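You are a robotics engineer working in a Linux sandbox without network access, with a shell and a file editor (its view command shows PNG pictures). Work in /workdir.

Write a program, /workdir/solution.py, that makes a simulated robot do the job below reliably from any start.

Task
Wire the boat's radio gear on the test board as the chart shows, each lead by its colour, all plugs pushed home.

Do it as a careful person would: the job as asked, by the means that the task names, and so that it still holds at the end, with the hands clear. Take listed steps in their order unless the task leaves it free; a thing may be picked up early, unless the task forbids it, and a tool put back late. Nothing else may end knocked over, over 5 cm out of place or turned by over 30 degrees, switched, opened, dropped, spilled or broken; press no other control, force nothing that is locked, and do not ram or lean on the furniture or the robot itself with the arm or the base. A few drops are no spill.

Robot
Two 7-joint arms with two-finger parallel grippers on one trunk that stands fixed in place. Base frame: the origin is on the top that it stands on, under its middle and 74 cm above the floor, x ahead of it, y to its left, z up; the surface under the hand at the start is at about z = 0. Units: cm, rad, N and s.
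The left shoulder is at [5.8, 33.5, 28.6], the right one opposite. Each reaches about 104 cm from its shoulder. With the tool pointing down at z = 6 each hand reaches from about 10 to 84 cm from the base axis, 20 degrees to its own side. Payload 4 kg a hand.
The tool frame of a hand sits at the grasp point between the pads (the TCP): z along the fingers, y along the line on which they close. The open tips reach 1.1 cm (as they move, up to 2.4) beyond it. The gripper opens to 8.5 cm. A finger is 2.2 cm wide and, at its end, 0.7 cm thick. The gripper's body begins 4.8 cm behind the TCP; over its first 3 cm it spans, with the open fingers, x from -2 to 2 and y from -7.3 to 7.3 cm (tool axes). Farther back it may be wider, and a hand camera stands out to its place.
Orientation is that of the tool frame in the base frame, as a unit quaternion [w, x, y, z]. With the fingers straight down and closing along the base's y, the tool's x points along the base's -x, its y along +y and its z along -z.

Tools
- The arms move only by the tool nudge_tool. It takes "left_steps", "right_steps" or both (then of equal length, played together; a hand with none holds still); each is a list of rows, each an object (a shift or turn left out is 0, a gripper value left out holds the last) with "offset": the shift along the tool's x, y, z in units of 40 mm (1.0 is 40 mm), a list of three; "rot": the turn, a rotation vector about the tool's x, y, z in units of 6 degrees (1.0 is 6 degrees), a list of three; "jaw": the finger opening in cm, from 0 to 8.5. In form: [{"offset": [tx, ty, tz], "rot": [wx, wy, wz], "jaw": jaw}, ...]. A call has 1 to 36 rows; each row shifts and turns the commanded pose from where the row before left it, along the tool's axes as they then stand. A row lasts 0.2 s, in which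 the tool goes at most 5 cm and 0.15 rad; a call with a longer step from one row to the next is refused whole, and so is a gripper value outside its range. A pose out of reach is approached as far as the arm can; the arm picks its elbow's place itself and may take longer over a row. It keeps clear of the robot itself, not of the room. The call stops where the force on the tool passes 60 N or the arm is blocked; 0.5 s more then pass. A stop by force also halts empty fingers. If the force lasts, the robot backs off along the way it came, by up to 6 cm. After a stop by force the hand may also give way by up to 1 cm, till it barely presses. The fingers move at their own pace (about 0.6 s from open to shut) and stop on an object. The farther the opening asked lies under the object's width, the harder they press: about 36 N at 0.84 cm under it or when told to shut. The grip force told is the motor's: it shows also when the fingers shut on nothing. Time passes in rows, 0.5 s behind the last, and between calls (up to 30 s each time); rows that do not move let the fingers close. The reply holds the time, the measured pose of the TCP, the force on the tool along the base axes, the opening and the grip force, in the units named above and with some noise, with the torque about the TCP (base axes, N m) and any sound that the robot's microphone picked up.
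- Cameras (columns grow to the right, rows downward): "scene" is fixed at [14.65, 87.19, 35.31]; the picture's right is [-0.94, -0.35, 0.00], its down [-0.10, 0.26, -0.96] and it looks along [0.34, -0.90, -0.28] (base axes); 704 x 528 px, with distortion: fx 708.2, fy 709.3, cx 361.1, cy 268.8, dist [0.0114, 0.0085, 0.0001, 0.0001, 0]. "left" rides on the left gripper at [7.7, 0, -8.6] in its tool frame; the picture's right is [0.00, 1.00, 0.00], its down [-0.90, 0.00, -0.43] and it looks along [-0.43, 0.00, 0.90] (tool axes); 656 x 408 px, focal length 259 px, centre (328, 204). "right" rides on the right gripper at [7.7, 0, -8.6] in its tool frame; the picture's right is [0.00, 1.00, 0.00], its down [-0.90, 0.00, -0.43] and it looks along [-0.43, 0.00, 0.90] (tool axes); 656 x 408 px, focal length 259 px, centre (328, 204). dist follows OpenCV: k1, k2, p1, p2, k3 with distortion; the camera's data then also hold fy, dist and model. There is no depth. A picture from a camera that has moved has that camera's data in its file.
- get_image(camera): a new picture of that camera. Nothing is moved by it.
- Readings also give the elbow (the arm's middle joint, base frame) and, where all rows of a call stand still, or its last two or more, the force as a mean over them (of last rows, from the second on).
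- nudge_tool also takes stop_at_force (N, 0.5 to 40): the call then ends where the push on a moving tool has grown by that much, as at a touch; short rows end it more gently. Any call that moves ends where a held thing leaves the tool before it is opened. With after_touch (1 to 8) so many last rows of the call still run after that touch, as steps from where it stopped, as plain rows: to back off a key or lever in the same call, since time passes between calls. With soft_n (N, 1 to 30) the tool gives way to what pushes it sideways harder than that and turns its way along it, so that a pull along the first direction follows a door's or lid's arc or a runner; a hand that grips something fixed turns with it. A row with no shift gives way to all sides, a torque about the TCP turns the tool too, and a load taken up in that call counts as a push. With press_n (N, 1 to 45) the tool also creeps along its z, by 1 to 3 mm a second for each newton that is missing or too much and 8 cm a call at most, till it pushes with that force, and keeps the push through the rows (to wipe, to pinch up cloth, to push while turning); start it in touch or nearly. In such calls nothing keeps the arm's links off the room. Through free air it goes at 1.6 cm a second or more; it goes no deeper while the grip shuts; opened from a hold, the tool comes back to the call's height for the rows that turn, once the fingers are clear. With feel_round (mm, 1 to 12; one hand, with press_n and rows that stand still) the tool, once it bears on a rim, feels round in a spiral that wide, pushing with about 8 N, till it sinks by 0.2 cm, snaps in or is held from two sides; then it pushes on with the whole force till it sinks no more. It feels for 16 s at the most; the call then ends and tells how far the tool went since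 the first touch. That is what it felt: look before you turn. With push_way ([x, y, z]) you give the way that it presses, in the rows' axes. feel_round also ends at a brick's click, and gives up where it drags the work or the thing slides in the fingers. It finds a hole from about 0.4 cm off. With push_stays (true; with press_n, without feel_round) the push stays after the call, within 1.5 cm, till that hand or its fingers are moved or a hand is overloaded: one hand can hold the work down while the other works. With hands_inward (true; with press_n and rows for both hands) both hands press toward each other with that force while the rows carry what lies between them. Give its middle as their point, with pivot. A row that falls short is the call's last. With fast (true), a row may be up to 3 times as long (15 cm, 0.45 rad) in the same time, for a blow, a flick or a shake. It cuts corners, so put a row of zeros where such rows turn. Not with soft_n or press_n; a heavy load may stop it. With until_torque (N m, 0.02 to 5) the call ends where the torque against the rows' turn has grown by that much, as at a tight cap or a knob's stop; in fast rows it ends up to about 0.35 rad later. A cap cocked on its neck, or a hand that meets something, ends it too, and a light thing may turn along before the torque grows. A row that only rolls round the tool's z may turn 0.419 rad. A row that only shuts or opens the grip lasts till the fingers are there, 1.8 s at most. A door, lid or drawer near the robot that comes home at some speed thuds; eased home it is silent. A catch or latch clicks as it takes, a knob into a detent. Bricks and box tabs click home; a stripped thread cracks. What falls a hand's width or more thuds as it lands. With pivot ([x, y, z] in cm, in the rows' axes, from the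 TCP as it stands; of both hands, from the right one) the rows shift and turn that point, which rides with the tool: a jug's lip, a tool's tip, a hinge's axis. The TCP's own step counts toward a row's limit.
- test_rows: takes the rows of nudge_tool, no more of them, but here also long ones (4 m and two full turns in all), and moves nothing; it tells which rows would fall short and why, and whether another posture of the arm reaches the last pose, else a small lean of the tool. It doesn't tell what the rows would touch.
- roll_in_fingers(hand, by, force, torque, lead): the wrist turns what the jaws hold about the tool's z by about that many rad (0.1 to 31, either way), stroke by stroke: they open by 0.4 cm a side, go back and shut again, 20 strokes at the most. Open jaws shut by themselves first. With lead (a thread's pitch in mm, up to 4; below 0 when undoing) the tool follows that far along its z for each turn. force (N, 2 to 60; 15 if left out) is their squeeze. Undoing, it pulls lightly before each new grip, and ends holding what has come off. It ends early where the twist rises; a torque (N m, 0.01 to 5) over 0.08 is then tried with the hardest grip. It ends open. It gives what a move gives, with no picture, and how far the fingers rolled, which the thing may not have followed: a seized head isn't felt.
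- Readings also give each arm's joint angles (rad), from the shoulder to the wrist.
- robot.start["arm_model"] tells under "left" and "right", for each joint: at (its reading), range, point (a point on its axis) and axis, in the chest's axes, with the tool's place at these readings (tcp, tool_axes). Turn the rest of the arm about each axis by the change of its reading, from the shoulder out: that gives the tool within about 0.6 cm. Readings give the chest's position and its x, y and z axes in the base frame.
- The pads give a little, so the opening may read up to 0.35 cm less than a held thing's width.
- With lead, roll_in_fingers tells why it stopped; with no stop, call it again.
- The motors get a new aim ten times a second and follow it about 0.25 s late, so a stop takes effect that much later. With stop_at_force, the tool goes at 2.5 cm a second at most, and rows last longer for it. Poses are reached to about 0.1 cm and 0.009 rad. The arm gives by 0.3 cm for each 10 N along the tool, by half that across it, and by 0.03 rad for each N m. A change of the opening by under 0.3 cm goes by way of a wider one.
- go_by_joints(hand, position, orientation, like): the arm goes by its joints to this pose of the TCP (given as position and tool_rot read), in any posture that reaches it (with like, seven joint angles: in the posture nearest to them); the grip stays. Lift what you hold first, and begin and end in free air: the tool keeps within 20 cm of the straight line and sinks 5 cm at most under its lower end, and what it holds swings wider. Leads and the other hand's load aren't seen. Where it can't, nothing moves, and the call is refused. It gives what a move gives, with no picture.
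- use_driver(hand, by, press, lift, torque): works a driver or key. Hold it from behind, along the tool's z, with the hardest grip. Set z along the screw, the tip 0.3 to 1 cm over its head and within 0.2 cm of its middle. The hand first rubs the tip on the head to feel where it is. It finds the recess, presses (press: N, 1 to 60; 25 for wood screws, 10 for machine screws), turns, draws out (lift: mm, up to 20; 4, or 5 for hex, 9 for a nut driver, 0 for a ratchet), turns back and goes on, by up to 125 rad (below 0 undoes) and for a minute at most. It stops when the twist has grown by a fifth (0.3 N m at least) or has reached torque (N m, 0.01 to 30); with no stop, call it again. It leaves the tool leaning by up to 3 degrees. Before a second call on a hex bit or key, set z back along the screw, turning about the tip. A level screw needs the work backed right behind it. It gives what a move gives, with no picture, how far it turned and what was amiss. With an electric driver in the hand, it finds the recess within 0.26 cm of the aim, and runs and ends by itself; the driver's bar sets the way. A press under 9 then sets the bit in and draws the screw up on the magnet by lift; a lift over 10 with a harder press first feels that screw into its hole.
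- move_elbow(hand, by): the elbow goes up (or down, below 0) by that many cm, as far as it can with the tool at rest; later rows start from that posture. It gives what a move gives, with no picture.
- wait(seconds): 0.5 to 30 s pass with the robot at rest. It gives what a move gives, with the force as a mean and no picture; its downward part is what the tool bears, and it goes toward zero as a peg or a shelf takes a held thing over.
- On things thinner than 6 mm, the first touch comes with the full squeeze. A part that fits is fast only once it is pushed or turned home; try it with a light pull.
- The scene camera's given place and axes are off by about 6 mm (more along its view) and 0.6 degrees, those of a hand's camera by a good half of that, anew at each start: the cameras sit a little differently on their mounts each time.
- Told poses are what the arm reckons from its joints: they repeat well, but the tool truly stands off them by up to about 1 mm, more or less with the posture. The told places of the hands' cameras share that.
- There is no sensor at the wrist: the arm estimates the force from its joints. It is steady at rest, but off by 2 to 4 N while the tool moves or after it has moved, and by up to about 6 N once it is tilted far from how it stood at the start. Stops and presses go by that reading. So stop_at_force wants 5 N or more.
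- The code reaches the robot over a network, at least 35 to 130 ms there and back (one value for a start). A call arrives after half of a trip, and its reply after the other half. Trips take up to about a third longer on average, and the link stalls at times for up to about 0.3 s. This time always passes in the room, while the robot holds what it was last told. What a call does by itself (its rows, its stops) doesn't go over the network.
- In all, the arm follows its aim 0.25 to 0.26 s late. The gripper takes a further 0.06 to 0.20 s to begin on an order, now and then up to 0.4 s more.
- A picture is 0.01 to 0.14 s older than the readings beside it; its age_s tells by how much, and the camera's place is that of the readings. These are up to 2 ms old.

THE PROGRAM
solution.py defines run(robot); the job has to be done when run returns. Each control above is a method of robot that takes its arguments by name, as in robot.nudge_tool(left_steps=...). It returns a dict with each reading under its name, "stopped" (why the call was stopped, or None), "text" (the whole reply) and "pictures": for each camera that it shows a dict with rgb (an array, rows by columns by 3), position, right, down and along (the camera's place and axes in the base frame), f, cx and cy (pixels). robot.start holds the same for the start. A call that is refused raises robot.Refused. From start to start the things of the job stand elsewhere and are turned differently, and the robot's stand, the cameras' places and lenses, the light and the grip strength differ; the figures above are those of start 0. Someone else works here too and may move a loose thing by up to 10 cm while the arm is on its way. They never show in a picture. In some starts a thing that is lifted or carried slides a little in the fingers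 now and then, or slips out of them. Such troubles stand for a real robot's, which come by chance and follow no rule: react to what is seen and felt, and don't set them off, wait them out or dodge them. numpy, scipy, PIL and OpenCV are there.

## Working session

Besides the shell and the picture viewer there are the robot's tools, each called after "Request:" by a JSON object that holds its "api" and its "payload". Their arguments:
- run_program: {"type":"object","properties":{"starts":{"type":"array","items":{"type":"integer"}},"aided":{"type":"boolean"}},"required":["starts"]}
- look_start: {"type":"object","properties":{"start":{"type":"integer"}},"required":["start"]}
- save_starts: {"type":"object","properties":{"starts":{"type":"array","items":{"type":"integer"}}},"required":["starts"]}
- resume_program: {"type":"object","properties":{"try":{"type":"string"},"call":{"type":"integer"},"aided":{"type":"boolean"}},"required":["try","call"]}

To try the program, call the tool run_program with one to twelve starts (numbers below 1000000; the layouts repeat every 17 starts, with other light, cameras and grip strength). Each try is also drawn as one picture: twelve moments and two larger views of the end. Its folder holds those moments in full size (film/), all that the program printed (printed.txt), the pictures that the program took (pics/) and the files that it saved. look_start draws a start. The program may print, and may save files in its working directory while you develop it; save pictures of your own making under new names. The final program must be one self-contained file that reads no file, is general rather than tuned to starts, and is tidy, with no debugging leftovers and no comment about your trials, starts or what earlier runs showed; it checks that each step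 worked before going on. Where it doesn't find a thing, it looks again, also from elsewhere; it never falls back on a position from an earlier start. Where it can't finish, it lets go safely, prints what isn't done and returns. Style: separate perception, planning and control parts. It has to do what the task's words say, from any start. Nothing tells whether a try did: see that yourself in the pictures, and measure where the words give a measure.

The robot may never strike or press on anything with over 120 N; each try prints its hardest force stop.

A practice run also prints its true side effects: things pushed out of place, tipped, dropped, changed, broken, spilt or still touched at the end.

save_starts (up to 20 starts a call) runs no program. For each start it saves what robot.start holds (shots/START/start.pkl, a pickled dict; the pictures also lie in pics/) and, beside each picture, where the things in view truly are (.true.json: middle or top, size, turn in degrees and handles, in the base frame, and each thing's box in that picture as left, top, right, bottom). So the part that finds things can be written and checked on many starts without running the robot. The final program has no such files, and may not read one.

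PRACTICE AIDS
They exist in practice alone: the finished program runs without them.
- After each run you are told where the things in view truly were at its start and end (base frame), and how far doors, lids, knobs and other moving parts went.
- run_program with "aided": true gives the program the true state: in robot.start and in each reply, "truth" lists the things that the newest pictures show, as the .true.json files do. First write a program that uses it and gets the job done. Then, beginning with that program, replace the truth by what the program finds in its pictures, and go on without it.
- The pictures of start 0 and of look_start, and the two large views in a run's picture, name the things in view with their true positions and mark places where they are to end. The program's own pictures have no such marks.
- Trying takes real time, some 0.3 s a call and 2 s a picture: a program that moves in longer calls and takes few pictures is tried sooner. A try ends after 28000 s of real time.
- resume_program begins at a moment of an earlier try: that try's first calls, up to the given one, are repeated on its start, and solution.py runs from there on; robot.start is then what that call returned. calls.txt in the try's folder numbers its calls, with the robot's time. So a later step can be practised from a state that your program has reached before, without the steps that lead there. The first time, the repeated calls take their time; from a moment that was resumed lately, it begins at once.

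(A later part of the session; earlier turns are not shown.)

View /workdir/v/b.png

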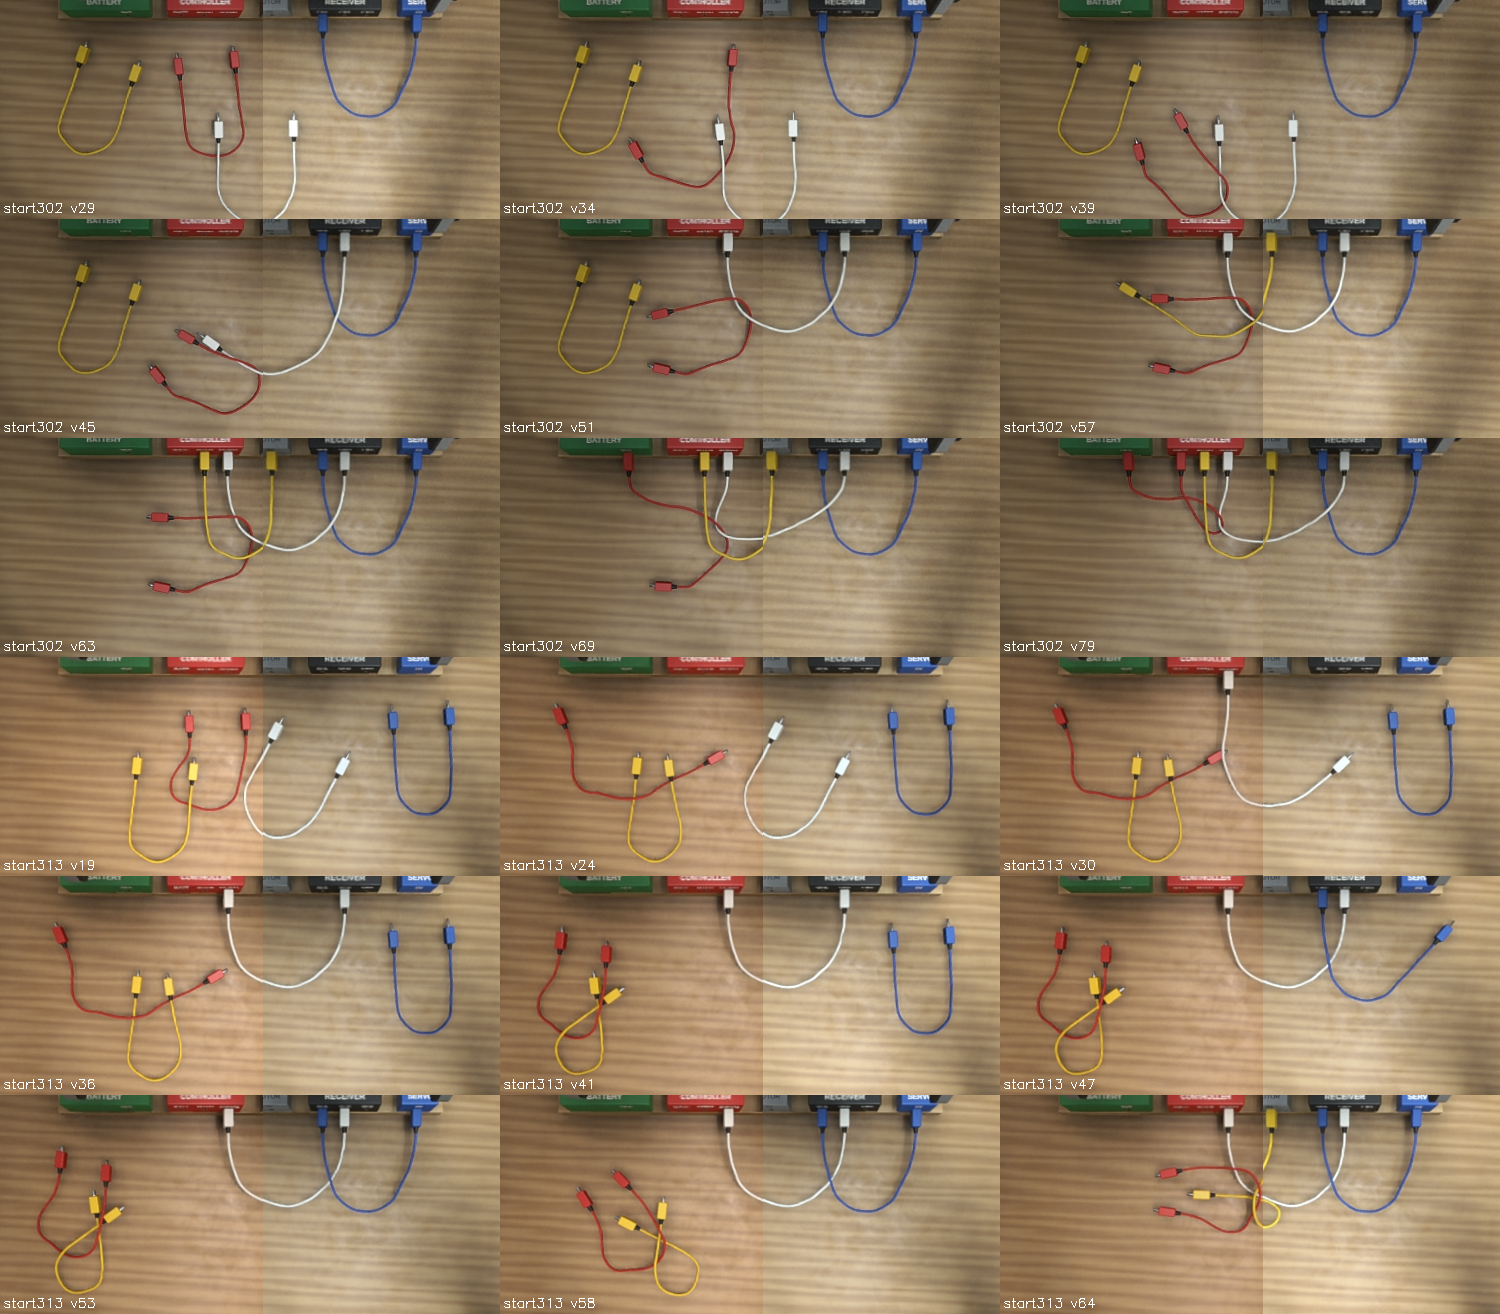

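View /workdir/v/a.png

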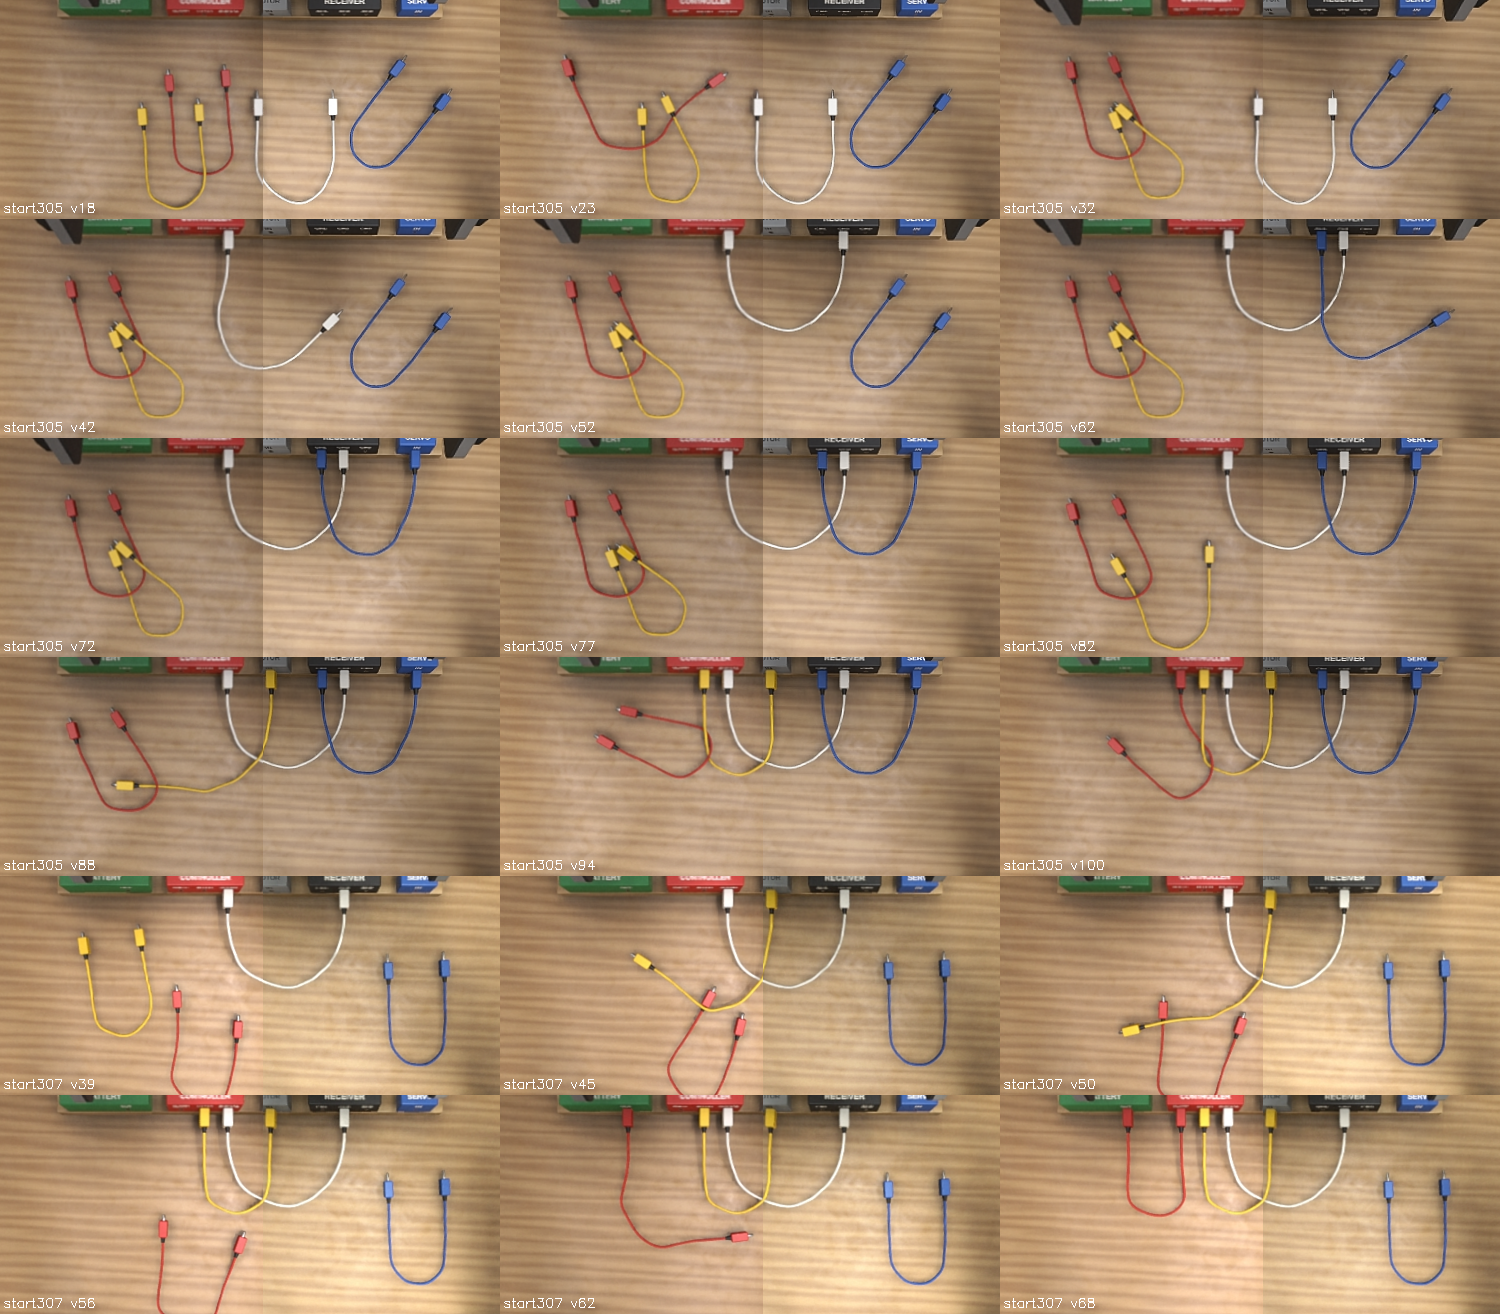

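```bash
cd /workdir && ls && cat src/5_plan.py
```

```text
M.pkl
base.py
build.py
cal.py
cl.py
cr.py
dev.py
dist.py
drag.py
ed.py
ev.py
fin.py
geo.py
lay.py
mont.py
off.py
pics
runs
shots
simplan.py
sm.py
sm.sh
solution.py
src
src_009
src_011
src_013
src_015
start0
t.py
t2.py
th.py
top.py
ts.py
v
# ======================================================================================
# Planning: which plug next, and where to
# ======================================================================================

def loop_clearance(places, sockets, length):
    """How far places of the board's frame are outside the loop that a lead makes between its sockets."""
    one, other = (SOCKETS[socket][0] for socket in sockets)
    radius = abs(one - other) / 2
    legs = BODY[0] - BOOT_END + 1 + (length - np.pi * radius) / 2
    return np.hypot(np.minimum(places[..., 0] + legs, 0), places[..., 1] - (one + other) / 2) - radius


def dragged(places, socket, length):
    """Where plugs at these places are pulled to when their lead's other plug is taken to this socket."""
    bend = np.array([-0.4 * length, SOCKETS[socket][0]])
    distances = np.linalg.norm(places - bend, axis=-1, keepdims=True)
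    return bend + unit(places - bend) * np.minimum(distances, 0.8 * length)


def enclosure(left, right, places):
    """How much places are within the U of a loose lead that has its plugs at the other two."""
    x, y = places[..., 0], places[..., 1]
    return (ramp(left[..., 1] - y, -4, -2) * ramp(y - right[..., 1], -4, -2)
            * ramp(np.maximum(left[..., 0], right[..., 0]) - x, -5, -3)
            * ramp(x - (left[..., 0] + right[..., 0]) / 2, -18, -14))


class Layout:
    """The leads as seen from above in the board's frame, and the next move that keeps them untangled.

    A plug that is lifted out of another lead's loop links the two cords.  So the leads are wired
    one after the other, and plugs that lie where an earlier lead's loop will be, or would be dragged
    into it by their own cord, are first laid aside.
    """

    TANGLE = 4.0                                # the cost of a likely tangle
    MOVE = 0.5                                  # the cost of laying a plug aside

    def __init__(self, board, wiring, seated, loose, clutter, spots, history):
        self.board, self.seated, self.spots, self.history = board, frozenset(seated), spots, history
        self.sockets, self.ends = {}, {}
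        for colour in COLOURS:
            self.sockets[colour] = [socket for socket in SOCKETS if wiring.get(socket) == colour]
            plugs = sorted((plug for plug in loose if plug.colour == colour),
                           key=lambda plug: board.local(plug.pose([BOOT_END, 0, 0]))[1])
            for socket in self.sockets[colour]:
                if socket in seated or plugs:
                    self.ends[socket] = Plug(colour, seat_pose(board, socket)) if socket in seated else plugs.pop()
        self.spot_costs = {colour: self.rate_spots(colour, *clutter) for colour in COLOURS}

    def rate_spots(self, colour, points, layers):
        """The cost of laying a lead's plug on each spot: by other leads, far back or where it has been before."""
        others = self.board.local(points[(layers != COLOURS.index(colour)) & (layers != BLACK)])
        shunned = [self.place(plug) for plug in self.history if plug.colour == colour]
        return (2 * ramp(nearest(self.spots - [0.5, 0], others), 4.5, 1) + 2 * self.enclosed(colour, self.spots)
                + 0.02 * abs(self.spots[:, 0] + 7) + 0.5 * ramp(nearest(self.spots, shunned), 3, 1))

    def place(self, plug):
        return self.board.local(plug.pose.place)[:2]

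    def loose_ends(self, colour):
        return [socket for socket in self.sockets[colour] if socket in self.ends and socket not in self.seated]

    def loose_leads(self):
        return [colour for colour in COLOURS if len(self.loose_ends(colour)) == 2]

    def end_places(self, colour):
        """Where a lead's left and right plugs are, or None unless both are known."""
        if all(socket in self.ends for socket in self.sockets[colour]):
            return [self.place(self.ends[socket]) for socket in self.sockets[colour]]
        return None

    def enclosed(self, colour, places):
        """How much places are within the loose leads of other colours."""
        return sum(enclosure(*self.end_places(other), places) for other in self.loose_leads() if other != colour)

    def reluctance(self, plug):
        """The cost of going for a plug that has given trouble, or may lie under another loose lead."""
        here = self.place(plug)
        earlier = [self.place(each) for each in self.history if each.colour == plug.colour]
        failures = sum(np.linalg.norm(place - here) < 2 for place in earlier)
        return 0.8 * max(0, failures - 1) + 0.4 * max(0, len(earlier) - 5) + 0.3 * self.enclosed(plug.colour, here)

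    def awkwardness(self, colour, left, right):
        """How much a lead with its plugs at these places is crossed, skewed, stretched or laid over other plugs."""
        cost = ramp(left[..., 1] - right[..., 1], 7.5, 2) + 0.3 * ramp(abs(left[..., 0] - right[..., 0]), 4, 12)
        cost = cost + ramp(np.linalg.norm(left - right, axis=-1) / CORD_LENGTH[colour], 0.6, 1.0)
        return cost + sum(enclosure(left, right, self.place(self.ends[socket]))
                          for other in COLOURS if other != colour for socket in self.loose_ends(other))

    def clearance(self, places, colours):
        return np.min([loop_clearance(places, self.sockets[colour], CORD_LENGTH[colour]) for colour in colours], axis=0)

    def end_clearance(self, socket, places, colours):
        """The least clearance of a lead's end at these places, before and after its other end is wired."""
        colour = self.ends[socket].colour
        other = next(each for each in self.sockets[colour] if each != socket)
        later = places if other in self.seated else dragged(places, other, CORD_LENGTH[colour])
        return np.minimum(self.clearance(places, colours), self.clearance(later, colours))

    def leading_move(self, colour, goals):
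        """Of the goals for a lead's ends, the (socket, goal) to begin with: the one that spreads the ends."""
        def spread(socket):
            outward = 1 if socket == self.sockets[colour][0] else -1
            plug = self.ends[socket]
            return outward * (goals[socket][1] - self.place(plug)[1]) - 10 * self.reluctance(plug)

        socket = max(goals, key=spread)
        return socket, goals[socket]

    def make_way(self, colour, earlier):
        """The cost of keeping a lead out of these other leads' loops, and the spots for the ends that must move."""
        loose = self.loose_ends(colour)
        blocked = [ramp(self.end_clearance(socket, self.place(self.ends[socket]), earlier), 3.4, 2.2)
                   for socket in loose]
        if len(loose) < 2 or not any(blocked):
            return self.TANGLE * sum(blocked), {}
        places, costs = [], []
        for socket, share in zip(loose, blocked):
            here = self.place(self.ends[socket])
            cost = self.MOVE + self.reluctance(self.ends[socket]) + self.spot_costs[colour]
            cost += np.interp(np.linalg.norm(self.spots - here, axis=1), (0, 16, 80), (0, 0.5, 10))
            cost += self.TANGLE * ramp(self.end_clearance(socket, self.spots, earlier), 5, 3)
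            places.append(np.vstack([here, self.spots]))
            costs.append(np.concatenate([[self.TANGLE * share], cost]))
        left, right = places[0][:, None], places[1][None]
        tangle = self.awkwardness(colour, left, right) + (self.clearance((left + right) / 2, earlier) < 0)
        tangle[0, 0] = 0
        total = costs[0][:, None] + costs[1][None] + self.TANGLE * tangle
        choice = np.unravel_index(total.argmin(), total.shape)
        return total.min(), {socket: self.spots[k - 1] for socket, k in zip(loose, choice) if k}

    def next_step(self):
        """The plug to move, the pose that it is to get, and its socket unless it is only laid aside."""
        make_way = functools.cache(self.make_way)
        options = []
        for order in itertools.permutations(colour for colour in COLOURS if self.loose_ends(colour)):
            first = order[0]
            ways = {colour: make_way(colour, frozenset(order[:k])) for k, colour in enumerate(order) if k}
            in_the_way = [colour for colour in ways if ways[colour][1] and make_way(colour, frozenset([first]))[1]]
            if in_the_way:
                socket, spot = self.leading_move(in_the_way[0], ways[in_the_way[0]][1])
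                step = self.ends[socket], self.board @ pose([*spot, BODY[2]]), None
            else:
                socket, _ = self.leading_move(first, {each: socket_mouth(each) for each in self.loose_ends(first)})
                step = self.ends[socket], seat_pose(self.board, socket), socket
            begun = any(each in self.seated for each in self.sockets[first])
            cost = sum(cost for cost, _ in ways.values()) + self.reluctance(step[0])
            options.append((cost - 0.4 * begun + (self.end_places(first) is None), step))
            SCORES[step] = order, options[-1][0], {c: [g.tolist() for g in w[1].values()] for c, w in ways.items() if w[1]}  # DEV
        options and note("order", *SCORES[min(options, key=lambda option: option[0])[1]])  # DEV
        return min(options, key=lambda option: option[0])[1] if options else None

    def neighbours(self):
        """The loose ends of two leads that lie next to each other, as (left, right), for each such pair."""
        leads = sorted(self.loose_leads(), key=lambda colour: -sum(self.end_places(colour))[1])
        return [(self.sockets[left][1], self.sockets[right][0]) for left, right in zip(leads, leads[1:])]

    def step_beside(self, end, other, side):
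        """The step that lays one plug to that side of another."""
        x, y = min(self.place(self.ends[end])[0], -6), self.place(self.ends[other])[1] + 3.8 * side
        return self.ends[end], self.board @ pose([x, y, BODY[2]]), None

    def resting_spots(self, plug, near):
        """Poses in which a plug that was taken up may be laid down near a place, the best first."""
        cost = self.spot_costs[plug.colour] + 0.12 * np.linalg.norm(self.spots - self.board.local(near)[:2], axis=1)
        if self.end_places(plug.colour):
            ends = [self.spots if self.ends[socket] is plug else self.place(self.ends[socket])
                    for socket in self.sockets[plug.colour]]
            cost += 2 * self.awkwardness(plug.colour, *ends)
        return [self.board @ pose([*self.spots[k], BODY[2]]) for k in np.argsort(cost)]


# ======================================================================================
# Planning: how to take a plug
# ======================================================================================

FIRM_HOLDS = (-0.3, 0.05, -0.8)                 # places along a plug where it can be held to push it
LOOSE_HOLDS = (-1.7, 1.2, -2.7, 2.6)            # places that serve only to draw it into the open
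GRIP_DEPTHS = (0.55, 0.2)                       # of the finger tips under the plug's axis


@dataclass(frozen=True, eq=False)
class Grip:
    hand: Pose
    along: float                                # where it holds the lead, from the plug's middle
    opening: float
    retreat: float                              # how far to draw the plug back before lifting it

    @property
    def firm(self):
        return self.along in FIRM_HOLDS


def grip_pose(spot, reverse, lean, depth=GRIP_DEPTHS[0]):
    """The hand's pose for holding a spot of a lead by its sides, with the finger tips off the table."""
    yaw, pitch, _ = spot.angles
    pitch = 0 if abs(pitch) < 2.5 else np.clip(pitch, -25, 20)
    hand = pose(spot.place, yaw, pitch) @ pose(yaw=180 * reverse, pitch=lean) @ pose([0, 0, FINGER_REACH - depth])
    lowest = hand(lattice((-FINGER_HALF_WIDTH, FINGER_HALF_WIDTH), [0], [-FINGER_REACH]))[..., 2].min()
    return hand.shifted([0, 0, max(0.0, 0.12 - lowest)])


def hits_gear(hand, opening, board, seats):
    """Whether the fingers would meet the board, its units or a plug that is seated in them."""
    across = np.outer((-1, 1), opening / 2 + np.array([0, 0.6, 1.3])).ravel()
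    fingers = hand(lattice((-FINGER_HALF_WIDTH, 0, FINGER_HALF_WIDTH), across,
                           np.arange(-FINGER_REACH, 3, 0.6)).reshape(-1, 3))
    x, y, z = board.local(fingers).T
    if np.any((x > -0.15) & (y > BOARD_ENDS[0]) & (y < BOARD_ENDS[1]) & (z < UNIT_TOP)):
        return True
    return any((abs(seat.local(fingers) + [0.5, 0, 0]) < [1.85, 0.75, 0.8]).all(axis=1).any() for seat in seats)


def crowding(hand, opening, points):
    """How much clutter the fingers would trap between them, press down or push aside."""
    x, y, z = hand.local(points).T
    over_tips, outward = z + FINGER_REACH + 0.25, abs(y) - opening / 2
    harm = np.select([outward < 0.45, outward < 0.8, (outward < 1.4) & (over_tips > 0.9)], [1, 0.5, 0.15])
    return 0.05 * harm[(over_tips > 0) & (abs(x) < FINGER_HALF_WIDTH + 0.1)].sum()


def plan_grips(plug, reverse, lean, clutter, board, seats):
    """Ways to take a plug, each with its cost.

    Where something lies over or against the plug, the cheapest way holds its boot or cord instead,
    so that it can be drawn out and laid in the open.
    """
    points, layers = clutter
    coloured = layers == COLOURS.index(plug.colour)
    trail = follow_cord(plug, points[coloured])
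    x, y, z = plug.pose.local(points).T
    own = (coloured | (layers == BLACK)) & (x > BOOT_END - 0.6) & (x < 1.7) & (abs(y) < 1.1) & (z < 1.6)
    own |= (x > 1) & (x < 3) & (abs(y) < 0.4) & (z < 0.5)
    for spot in trail:
        own |= coloured & (abs(spot.local(points)) < [0.9, 0.55, 1.5]).all(axis=1)
    overhead = x[~own & (abs(y) < 0.5) & (z > 0) & (x < 3.2)]

    spots = [(along, plug.pose @ pose([along, 0, 0])) for along in FIRM_HOLDS + LOOSE_HOLDS]
    spots += [(BOOT_END - k, trail[k]) for k in range(2, len(trail) - 1)]
    options = []
    for along, spot in spots:
        on_body = abs(along) < BODY[0] + FINGER_HALF_WIDTH
        for depth, opening in itertools.product(GRIP_DEPTHS, (JAW_AJAR, 1.9)) if on_body else [(0.8, 1.4)]:
            hand = grip_pose(spot, reverse, lean, depth)
            if hits_gear(hand, opening, board, seats):
                continue
            retreat = 3.8 - overhead[overhead > along].min(initial=3.8)
            backward = -spot.axes[:, 0] * [1, 1, 0]
            while retreat > 0 and hits_gear(hand.shifted(backward * retreat), opening, board, seats):
                retreat -= 0.5
            cost = crowding(hand, opening, points[~own]) + 0.1 * abs(along - FIRM_HOLDS[0])
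            cost += 0.1 * (along != FIRM_HOLDS[0]) + 0.8 * (along not in FIRM_HOLDS)
            cost += 0.25 * (depth == GRIP_DEPTHS[1]) + 0.15 * (opening != JAW_AJAR)
            options.append((cost, Grip(hand, along, opening, max(retreat, 0))))
    note("   grips", len(trail), *["%.2f@%.1f/%.1f/z%.1f/r%.1f" % (c, g.along, g.opening, g.hand.place[2], g.retreat) for c, g in sorted(options, key=lambda o: o[0])[:2] + options[:1]])  # DEV
    return options
```

```bash
cd /workdir && cat src/7_job.py && cat simplan.py
```

```text
# ======================================================================================
# Control: the job
# ======================================================================================

CARRY_HEIGHT = 7.2                              # of the TCP: the fingers pass over seated plugs
HOVER_HEIGHT = 8.0
STAND_OFF = 2.7                                 # of a plug from its seat, when both are looked at
OVERSHOOT = 1.5                                 # aimed beyond a seat, so that the force ends the push
CORD_PULL = 12                                  # the most that a carried plug's cord may resist
MOST_ROUNDS = 60                                # of looking and moving one plug
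MOST_IDLE_ROUNDS = 4                            # in a row, with no plug found to move
HOME_GAPS = (0.14, 0.14, 0.2, 0.26)             # seen gap that passes, by how often the plug was snapped in
CLEAR_FIND, FAIR_FIND, FAINT_FIND = 1.65, 1.3, 1.0      # the least scores of a plug in the pictures
OUTLOOKS = (                                    # the hands' (back, aside, height), how far over the board to search
    ((7, 12, 30), -0.3, CLEAR_FIND), ((4, 24, 28), -0.3, CLEAR_FIND), ((11, 14, 33), -0.3, FAIR_FIND),
    ((1, 15, 27), -0.3, FAIR_FIND), ((-1, 12, 33), 8.0, FAIR_FIND), ((5, 26, 34), -0.3, FAIR_FIND),
    ((7, 11, 25), -0.3, FAINT_FIND), ((3, 19, 26), -0.3, FAINT_FIND))


class Job:
    """Looks, plans and moves in turn, and keeps what is known of the board and the leads."""

    def __init__(self, robot):
        self.robot = robot
        self.arms = [Arm(robot, "left"), Arm(robot, "right")]
        self.board = None
        self.wiring = {}                        # socket: colour of its lead
        self.seated = set()                     # sockets that have their plug home
        self.snapped = []                       # the socket of each snap so far
        self.tries = []                         # (plug, grip) of each step so far
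        self.spots = None                       # places of the board's frame where a plug can be laid

    # ---- getting ready

    def make_room_for(self, arm):
        """Take the other hand up and out to its own side."""
        other = next(each for each in self.arms if each is not arm)
        aside = pose([38, 46 * other.side, 30], 25 * other.side, -10)
        other.move(other.aim.at_height(max(other.aim.place[2], 18)), aside)

    def find_board(self):
        for x, y in ((33, 26), (26, 20), (38, 36), (33, 8)):
            for arm in self.arms:
                self.make_room_for(arm)
                arm.try_move(pose([x, y * arm.side, 24]), jaw=JAW_WIDE, settle=2)
                self.board = rough_board(arm.look())
                note("rough", self.board)  # DEV
                if self.board:
                    return
        raise Setback("the test board was not found")

    def calibrate(self, arm):
        """Show the arm's camera the sockets from several sides."""
        self.make_room_for(arm)
        views = []
        for distance in (17.5, 16.5, 19.5):
            for along, yaw, pitch in ((16, 0, 12), (14, 35, 5), (8, 0, -8), (2, -30, 5), (0, 0, 18), (-7, 20, 12)):
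                hand = self.board @ pose([0, along * arm.side, SOCKET_HEIGHT], yaw * arm.side, pitch)
                arm.try_move(hand @ pose(-CAMERA_ON_HAND - distance * CAMERA_AXIS), jaw=JAW_WIDE, settle=3)
                views.append(arm.look())
            result = calibrate(views, self.board)
            if result:
                arm.mount, arm.board = result
                self.board = pose(arm.board.place * [1, 1, 0], arm.board.angles[0])
                return
        raise Setback("the sockets were not found")

    def read_chart(self):
        for outlook, arm in itertools.product(((-2, 6, 38), (3, 1, 35), (3, 11, 35), (-7, 6, 41)), self.arms[::-1]):
            self.make_room_for(arm)
            arm.try_move(self.board @ pose(outlook, 0, 38), jaw=JAW_WIDE, settle=2)
            self.wiring = read_chart(arm.look(), self.board) or {}
            note("chart", np.array(SCORES.pop("chart")).T)  # DEV
            if self.wiring:
                return
        raise Setback("the chart could not be read")

    def find_spots(self):
        spots = lattice(np.arange(-23, -4.9, 1.5), np.arange(-30, 45, 1.5), [BODY[2]]).reshape(-1, 3)
        hands = [grip_pose(self.board @ pose(spot), False, 0) for spot in spots]
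        self.spots = spots[[min(arm.strain(hand) for arm in self.arms) < -1 for hand in hands], :2]

    # ---- looking

    def open_sockets(self):
        """The sockets of the chart that have no plug home yet."""
        return [socket for socket in self.wiring if socket not in self.seated]

    def seats(self, colour=None):
        """The poses of the plugs that are home, of one lead or of all."""
        return tuple(seat_pose(self.board, socket) for socket, wanted in self.wiring.items()
                     if socket in self.seated and colour in (None, wanted))

    def raise_hands(self, back=7, aside=12, height=30):
        for arm in sorted(self.arms, key=lambda each: each.aim.place[1] * each.side):
            arm.ease_posture()
            arm.try_move(arm.aim.at_height(max(arm.aim.place[2], 14)),
                         self.board @ pose([-back, 2 + aside * arm.side, height], 0, -15), jaw=JAW_WIDE, settle=2)

    def survey(self):
        """Look over the table with both hands, from more places if need be, and give the layout."""
        best, best_views = [], None
        for count, (outlook, depth, least_score) in enumerate(OUTLOOKS):
            self.raise_hands(*outlook)
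            views = [arm.look() for arm in self.arms]
            plugs = find_plugs(views, self.board, (-33, depth), (-42, 52), COLOURS, least_score)
            note_plugs("survey", plugs)  # DEV
            loose = []
            for colour in COLOURS:
                seats = self.seats(colour)
                loose += [plug for plug in plugs if plug.colour == colour and
                          all(plug.distance(seat) > 1.5 for seat in seats)][:2 - len(seats)]
            if not best_views or len(loose) > len(best):
                best, best_views = loose, views
            if len(best) + len(self.seated) == len(self.wiring) or (best and count >= 2):
                break
            note("MISSING", len(loose), len(self.seated))  # DEV
        clutter = find_clutter(best_views, self.board, (-28, -1), (-35, 50), 0.3)
        return Layout(self.board, self.wiring, self.seated, best, clutter, self.spots, [plug for plug, _ in self.tries])

    def look_from(self, arm, eye):
        """A picture looking down from this place of the board's frame."""
        hands = [self.board @ pose(eye, yaw * arm.side, pitch) @ pose(-CAMERA_ON_HAND)
                 for pitch in ((-10, -20, -30) if eye[0] < -7 else (-20, -30)) for yaw in (0, -35)]
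        arm.try_move(arm.within_reach(min(hands, key=lambda hand: max(arm.strain(hand), 0))), jaw=JAW_WIDE, settle=2)
        return arm.look()

    def side_views(self, arm, plug):
        """Two close pictures from above, from either side of a plug."""
        height = (19, 24, 21)[len(self.earlier_tries(plug)) % 3]
        level = pose(plug.pose.place, plug.pose.angles[0])
        eyes = [self.board.local(level([0, side * height / 3, 0])) for side in (arm.side, -arm.side)]
        back = max(0, *(x + 4 for x, _, _ in eyes))
        return [self.look_from(arm, [x - back, y, height]) for x, y, _ in eyes]

    def look_for_crossings(self, one, other):
        """The upper colours where the cords behind two plugs cross, from back to front."""
        tails = np.array([self.board.local(plug.pose([-11, 0, 0])) for plug in (one, other)])
        if np.linalg.norm(tails[0] - tails[1]) > 9 or tails[0, 1] - tails[1, 1] > 2:
            return []
        x, y, _ = tails.mean(axis=0)
        middle = self.board @ pose([x, y, 0])
        arm = max(self.arms, key=lambda each: middle.place[1] * each.side)
        self.make_room_for(arm)
        return upper_cords(self.look_from(arm, [x, y, 20]), middle, (one.colour, other.colour))

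    def inspect(self):
        """Look closely along the sockets, and note which plugs are home."""
        for arm in sorted(self.arms, key=lambda each: each.aim.place[1] * each.side):
            self.make_room_for(arm)
            views = {y: self.look_from(arm, [-5, y, 21]) for y in ((20, 11) if arm.side > 0 else (-5, -16))}
            for socket, colour in self.wiring.items():
                near = [view for y, view in views.items() if abs(y - SOCKETS[socket][0]) < 7]
                if not near:
                    continue
                widest_gap = HOME_GAPS[min(self.snapped.count(socket), len(HOME_GAPS) - 1)]
                if is_home(colour, seat_pose(arm.board, socket), near, widest_gap):
                    self.seated.add(socket)
                else:
                    note("NOT HOME", socket)  # DEV
                    self.seated.discard(socket)

    def surroundings(self, plug, reach):
        """The ranges of x and y round a plug in the board's frame, short of the units."""
        x, y, _ = self.board.local(plug.pose.place)
        return (x - reach, min(x + reach, max(-0.3, x + 1))), (y - reach, y + reach)

    # ---- moving one plug

    def earlier_tries(self, plug):
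        """The grips, if it came to one, of the tries that began with the plug about where it is now."""
        return [grip for earlier, grip in self.tries
                if earlier.colour == plug.colour and plug.distance(earlier.pose) < 2]

    def choose_arm(self, arms, plug, goal):
        """The arm, whether it takes the plug from the pin's side, and how far it leans."""
        options = []
        for arm, reverse, lean in itertools.product(arms, (False, True), (0, 12, -6, -15, -25, -35)):
            at_plug, at_goal = (arm.strain(grip_pose(spot @ pose([FIRM_HOLDS[0], 0, 0]), reverse, lean))
                                for spot in (plug.pose, goal))
            direct = not reverse and lean > -10 and at_goal < 0
            cost = max(at_plug, at_goal) / 2 if direct else 50 + at_plug / 2
            options.append((cost + 20 * reverse + abs(lean) + 100 * max(at_plug, 0), arm, reverse, lean))
        return min(options, key=lambda option: option[0])[1:]

    def measure(self, arm, plug, goal):
        """Measure a plug from close by, ending over it.  Gives the plug and the ways to take it."""
        again = len(self.earlier_tries(plug))
        least_score = (CLEAR_FIND, FAIR_FIND, FAINT_FIND)[min(again, 2)]
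        views = self.side_views(arm, plug)
        nearby = find_plugs(views, self.board, *self.surroundings(plug, 4), [plug.colour], least_score)
        nearby = [each for each in nearby if all(each.distance(seat) > 1 for seat in self.seats())]
        note_plugs("close", nearby)  # DEV
        if not nearby:
            raise Setback("the plug is no longer where it was seen")
        plug = min(nearby, key=lambda each: max(each.distance(plug.pose), 1.5))
        _, reverse, lean = self.choose_arm([arm], plug, goal)
        hover = grip_pose(plug.pose, reverse, lean)
        arm.move(hover.at_height(max(HOVER_HEIGHT, hover.place[2] + 3)), settle=2)
        views.append(arm.look())
        if likeness(plug.colour, [plug.pose], views[-1:])[0] < 0.4 and not again:
            raise Setback("the plug has moved")
        plug, _ = fit_plug(plug, views)
        SCORES[plug] = _; note_plugs("fine", [plug])  # DEV
        clutter = find_clutter(views, self.board, *self.surroundings(plug, 11), 0.15)
        return plug, plan_grips(plug, reverse, lean, clutter, arm.board, self.seats())

    def choose_grip(self, arm, plug, options):
        """The cheapest grip, counting against those that were tried in vain or strain the arm."""
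        if not options:
            raise Setback("there is no room for the fingers")
        tried = np.array([grip.along for grip in self.earlier_tries(plug) if grip])
        costs = [cost + 0.6 * np.sum(abs(tried - grip.along) < 0.7) + max(arm.strain(grip.hand), 0)
                 for cost, grip in options]
        return options[np.argmin(costs)][1]

    def pick_up(self, arm, plug, grip):
        """Take a plug and lift it clear.  Gives its pose in the hand."""
        arm.move(grip.hand.at_height(arm.aim.place[2]), jaw=grip.opening, settle=3)
        arm.move(grip.hand, pace=0.5, stop_at_force=12)
        arm.set_jaw(JAW_SHUT)
        least, most = (1.1, 1.6) if grip.firm else (0.1, 2.0)
        if not least < arm.reading("grip_width") < most:
            raise Setback("the fingers did not close on the plug")
        held = arm.hand.inverse() @ plug.pose
        if grip.along > BOOT_END:
            held = pose(held.place * [1, 0, 1], 180 * round(held.angles[0] / 180), held.angles[1])
        path = [arm.aim]
        if grip.retreat:
            backward = -unit(arm.aim.axes[:, 0] * [1, 1, 0]) * np.sign(held.axes[0, 0])
            path.append(arm.within_reach(arm.aim.shifted(backward * grip.retreat + [0, 0, 0.3])))
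        x, _, z = arm.board.local(Plug(plug.colour, path[-1] @ held).tip)
        if x > -0.6 and z < UNIT_TOP:
            path.append(path[-1].shifted(-arm.board.axes[:, 0] * (x + 1)))
        self.carry(arm, *path, path[-1].at_height(max(CARRY_HEIGHT, path[-1].place[2] + 1.5)))
        return held

    def carry(self, arm, *path):
        """Move the held plug along a path, stopping if its cord is caught."""
        arrived = arm.try_move(*path, pace=1, stop_at_force=CORD_PULL)
        if not arm.holding:
            raise Setback("the plug slipped out of the fingers")
        if not arrived:
            raise Setback("the plug could not be carried all the way")

    def lay_down(self, arm, held, spots):
        """Put the held plug on the first of these spots that the arm reaches."""
        hand = min((spot @ held.inverse() for spot in spots), key=lambda each: max(arm.strain(each), 0))
        hand = hand.at_height(max(hand.place[2], FINGER_REACH + 0.15) + 0.1)
        note("LAY", hand @ held)  # DEV
        height = max(CARRY_HEIGHT, arm.aim.place[2])
        self.carry(arm, arm.aim.at_height(height), hand.at_height(height))
        arm.try_move(hand, pace=0.5, stop_at_force=7)

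    def line_up(self, arm, colour, held, socket):
        """Bring the held plug before its socket and look at both.

        Gives the hand's pose that will have the plug home, or None if the plug sits badly in the fingers.
        """
        seat = seat_pose(arm.board, socket)
        before = seat @ pose([-STAND_OFF, 0, 0]) @ held.inverse()
        if abs(held.angles[0]) > 90 or before.angles[1] < -10 or arm.strain(seat @ held.inverse()) > 1:
            return None
        self.carry(arm, before.at_height(arm.aim.place[2]))
        arm.move(before, pace=1, settle=2)
        view = arm.look()
        note_held("front", arm, colour, held)  # DEV
        plug = measure_held(Plug(colour, arm.hand @ held), view)
        if plug is None:
            return None
        note_plugs("seen", [plug])  # DEV
        pixel = find_socket(view, arm.board, socket, 0.3)
        if pixel is not None:
            note("   socket", seat.local(view.on_level(pixel, seat.place[2])))  # DEV
            seat = seat @ pose(seat.local(view.on_level(pixel, seat.place[2])) * [0, 1, 0])
        home = seat @ plug.pose.inverse() @ arm.hand
        if home.angles[1] < -12 or seat.local(home([FINGER_HALF_WIDTH, 0, -FINGER_REACH]))[0] > BODY[0]:
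            return None
        return home

    def push_home(self, arm, colour, home):
        """Push the lined-up plug into its socket; tells whether it snapped home."""
        way, pin, snaps = arm.board.axes[:, 0], PIN_LENGTH[colour], arm.snaps

        def gap():
            return (home.place - arm.hand.place) @ way

        def push(force, line):
            beyond = (home.place - line.place) @ way + OVERSHOOT
            arm.try_move(line.shifted(way * beyond), pace=0.16, stop_at_force=force)
            note("   push", force, arm.snaps - snaps, home.inverse() @ arm.hand, arm.reading("wrist_force"))  # DEV

        arm.move(home.shifted(-way * STAND_OFF), home.shifted(-way * (pin + 0.4)), pace=0.5, settle=2)
        push(18, home)
        if arm.snaps == snaps and gap() > 0.65:
            arm.move(home.shifted(-way * (gap() + 0.3)), pace=0.5, settle=1)
            arm.feel_ahead(way, 9)
            note("   felt", arm.snaps - snaps, home.inverse() @ arm.hand)  # DEV
        if arm.snaps == snaps and gap() < pin - 0.15:
            push(30, arm.aim)
        done = arm.snaps > snaps and gap() < 0.4
        note("INSERT", done, gap())  # DEV
        arm.move(arm.hand if done else arm.hand.shifted(-way * (STAND_OFF - gap())), pace=0.5, settle=1)
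        return done

    def let_go(self, arm):
        if arm.reading("grasp_force") > 3:
            arm.set_jaw(arm.reading("grip_width") + 0.8)
        arm.try_move(arm.aim.at_height(max(arm.aim.place[2], 11)), pace=1.5, settle=1)

    def move_plug(self, layout, plug, goal, socket):
        """Take a plug to its goal: a socket or a spot on the table.

        A plug that can't be pushed home as it is held is laid where it is easier to take.
        """
        arm, grip = self.choose_arm(self.arms, plug, goal)[0], None
        note("STEP", plug.colour, plug.pose, socket or ("PARK", "%d/%d" % tuple(goal.place[:2])), arm.name, *self.choose_arm(self.arms, plug, goal)[1:])  # DEV
        try:
            self.make_room_for(arm)
            measured, options = self.measure(arm, plug, goal)
            grip = self.choose_grip(arm, plug, options)
            held = self.pick_up(arm, measured, grip)
            home = self.line_up(arm, plug.colour, held, socket) if socket and grip.firm else None
            if home and self.push_home(arm, plug.colour, home):
                self.seated.add(socket)
                self.snapped.append(socket)
            elif socket:
                here = (arm.hand @ held).place
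                toward = goal([-7, 0, 0]) - here
                nearer = here + unit(toward) * min(np.linalg.norm(toward), 8)
                self.lay_down(arm, held, layout.resting_spots(plug, nearer))
            else:
                self.lay_down(arm, held, [goal] + layout.resting_spots(plug, goal.place))
        except Setback:
            if grip and arm.holding:
                arm.try_move(grip.hand.at_height(arm.aim.place[2]), pace=1, stop_at_force=CORD_PULL)
                arm.try_move(arm.aim.at_height(grip.hand.place[2]), pace=0.5, stop_at_force=7)
            raise
        finally:
            self.tries.append((plug, grip))
            self.let_go(arm)

    # ---- the whole job

    def get_ready(self):
        for arm in self.arms:
            arm.try_move(pose([40, 28 * arm.side, 31]))
        for arm in self.arms:
            arm.ease_posture()
        self.find_board()
        for arm in self.arms:
            self.calibrate(arm)
        self.read_chart()
        self.find_spots()

    def attempt(self, layout, step):
        """Carry out a step; tells whether it went through."""
        try:
            self.move_plug(layout, *step)
        except Setback as setback:
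            note("SETBACK", setback)  # DEV
            print(f"The {step[0].colour} lead needs another look: {setback}.")
            return False
        return True

    def unhook_leads(self):
        """Part loose leads that lie hooked through each other.

        Their inner plugs are laid side by side, and then each in turn is lifted over the other.
        """
        layout = self.survey()
        for left, right in layout.neighbours():
            if left not in layout.ends or right not in layout.ends:
                continue
            uppers = self.look_for_crossings(layout.ends[left], layout.ends[right])
            if not uppers or uppers[0] == uppers[-1]:
                continue
            under, over, side = (left, right, 1) if uppers[0] == self.wiring[left] else (right, left, -1)
            moves = [(under, over), (over, under), (under, over)]
            for _ in range(2 * len(moves)):
                if moves and {left, right} <= set(layout.ends):
                    if self.attempt(layout, layout.step_beside(*moves[0], side)):
                        del moves[0]
                    layout = self.survey()

    def wire_leads(self):
        """Move one plug after another, until all are seen to be home."""
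        idle_rounds = pops_checked = 0
        for _ in range(MOST_ROUNDS):
            idle_rounds += 1
            try:
                layout = self.survey()
                step = layout.next_step()
                if step:
                    idle_rounds = 0
                    self.attempt(layout, step)
                pops = sum(arm.pops for arm in self.arms)
                if not step or not self.open_sockets() or pops > pops_checked:
                    self.inspect()
                    pops_checked = pops
                    if not self.open_sockets():
                        return
            except Setback as setback:
                note("SETBACK", setback)  # DEV
                print(f"The board needs another look: {setback}.")
            if idle_rounds >= MOST_IDLE_ROUNDS:
                raise Setback("the remaining plugs were not found")
        raise Setback("too many steps have failed")

    def withdraw(self):
        """Take both hands up and away from the gear."""
        try:
            self.raise_hands()
        except Setback as setback:
            print(f"The hands could not be taken clear: {setback}.")


def run(robot):
    job = Job(robot)
    try:
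        job.get_ready()
        job.unhook_leads()
        job.wire_leads()
    except Setback as setback:
        print(f"The wiring is not finished: {setback}.")
        for socket in job.open_sockets():
            print(f"Not done: the {job.wiring[socket]} lead is not home in {' '.join(socket)}.")
    if job.board:
        job.withdraw()
    [arm.look() for arm in job.arms]; note("FINAL")  # DEV
"""plan offline from the first survey of each run"""
from ev import *
import time
W={('BATTERY','OUT'):'red',('CONTROLLER','BATT'):'red',('CONTROLLER','MOTOR'):'yellow',('MOTOR','IN'):'yellow',('CONTROLLER','SIGNAL'):'white',('RECEIVER','CH2'):'white',('RECEIVER','CH1'):'blue',('SERVO','IN'):'blue'}
off.note=lambda *a:None
class Rb:
    start=load(0)
for i in range(17):
    T={}
    for k in (i,i+17,i+34):
      for f in glob.glob(f'shots/{k}/pics/*.true.json'):
        J=json.load(open(f)); J=J if isinstance(J,list) else J['things']
        for t in J:
            if t['name'].endswith('plug') and not any(u['name']==t['name'] and np.linalg.norm(np.subtract(u['centre'],t['centre']))<1 for u in T.values()): T[len(T)]=t
    r=Run(sorted(glob.glob(f'runs/00[5-9]_start{i}'))[-1][5:]); b=r.board(); b=pose(b.place*[1,1,0],b.angles[0])
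    job=Job(Rb); job.board=b; job.find_spots()
    loose=[Plug(t['name'].split()[0],pose(t['centre'],t['yaw']+90)) for t in T.values()]; seated=set(); hist=[]; out=[]; t0=time.time()
    while loose and len(out)<16:
        P=np.vstack([p.pose(lattice(np.arange(-13,2,.5),[0],[0]).reshape(-1,3)) for p in loose+[Plug(W[s],seat_pose(b,s)) for s in seated]]); L=np.repeat([COLOURS.index(c) for c in [p.colour for p in loose]+[W[s] for s in seated]],30)
        for c in COLOURS:
            e=[q.pose([-12,0,0]) for q in loose if q.colour==c]; d=[q.pose.axes[:,0] for q in loose if q.colour==c]
            if len(e)==2:
                t=np.linspace(0,np.pi,20)[:,None]; P=np.vstack([P,(e[0]+e[1])/2+(e[0]-e[1])/2*np.cos(t)-unit(d[0]+d[1])*3.5*np.sin(t)]); L=np.concatenate([L,[COLOURS.index(c)]*20])
        lay=Layout(b,W,seated,loose,(P,L),job.spots,hist); p,g,s=lay.next_step(); hist=hist+[p]; loose.remove(p)
        a=job.choose_arm(job.arms,p,g)
        if s:
            seated.add(s); out.append('%s%d'%(p.colour[0].upper(),SOCKETS[s][0]))
            loose=[q if q.colour!=p.colour else Plug(q.colour,b@pose([*dragged(lay.place(q),s,CORD_LENGTH[q.colour]),.7],np.clip(2.7*(lay.place(q)[1]-SOCKETS[s][0]),-70,70))) for q in loose]
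            wired=[c for c in COLOURS if c!=p.colour and all(k in seated for k in W if W[k]==c)]
            if wired and lay.clearance(lay.place(p),wired)<1.5: out[-1]+='!!'
        else: loose.append(Plug(p.colour,g)); out.append('[%s %d,%d>%d,%d %s%d]'%(p.colour[0],*lay.place(p),*b.local(g.place)[:2],a[0].name[0],a[2]))
    print(i,len(T),*out,'%.1fs'%(time.time()-t0))
```

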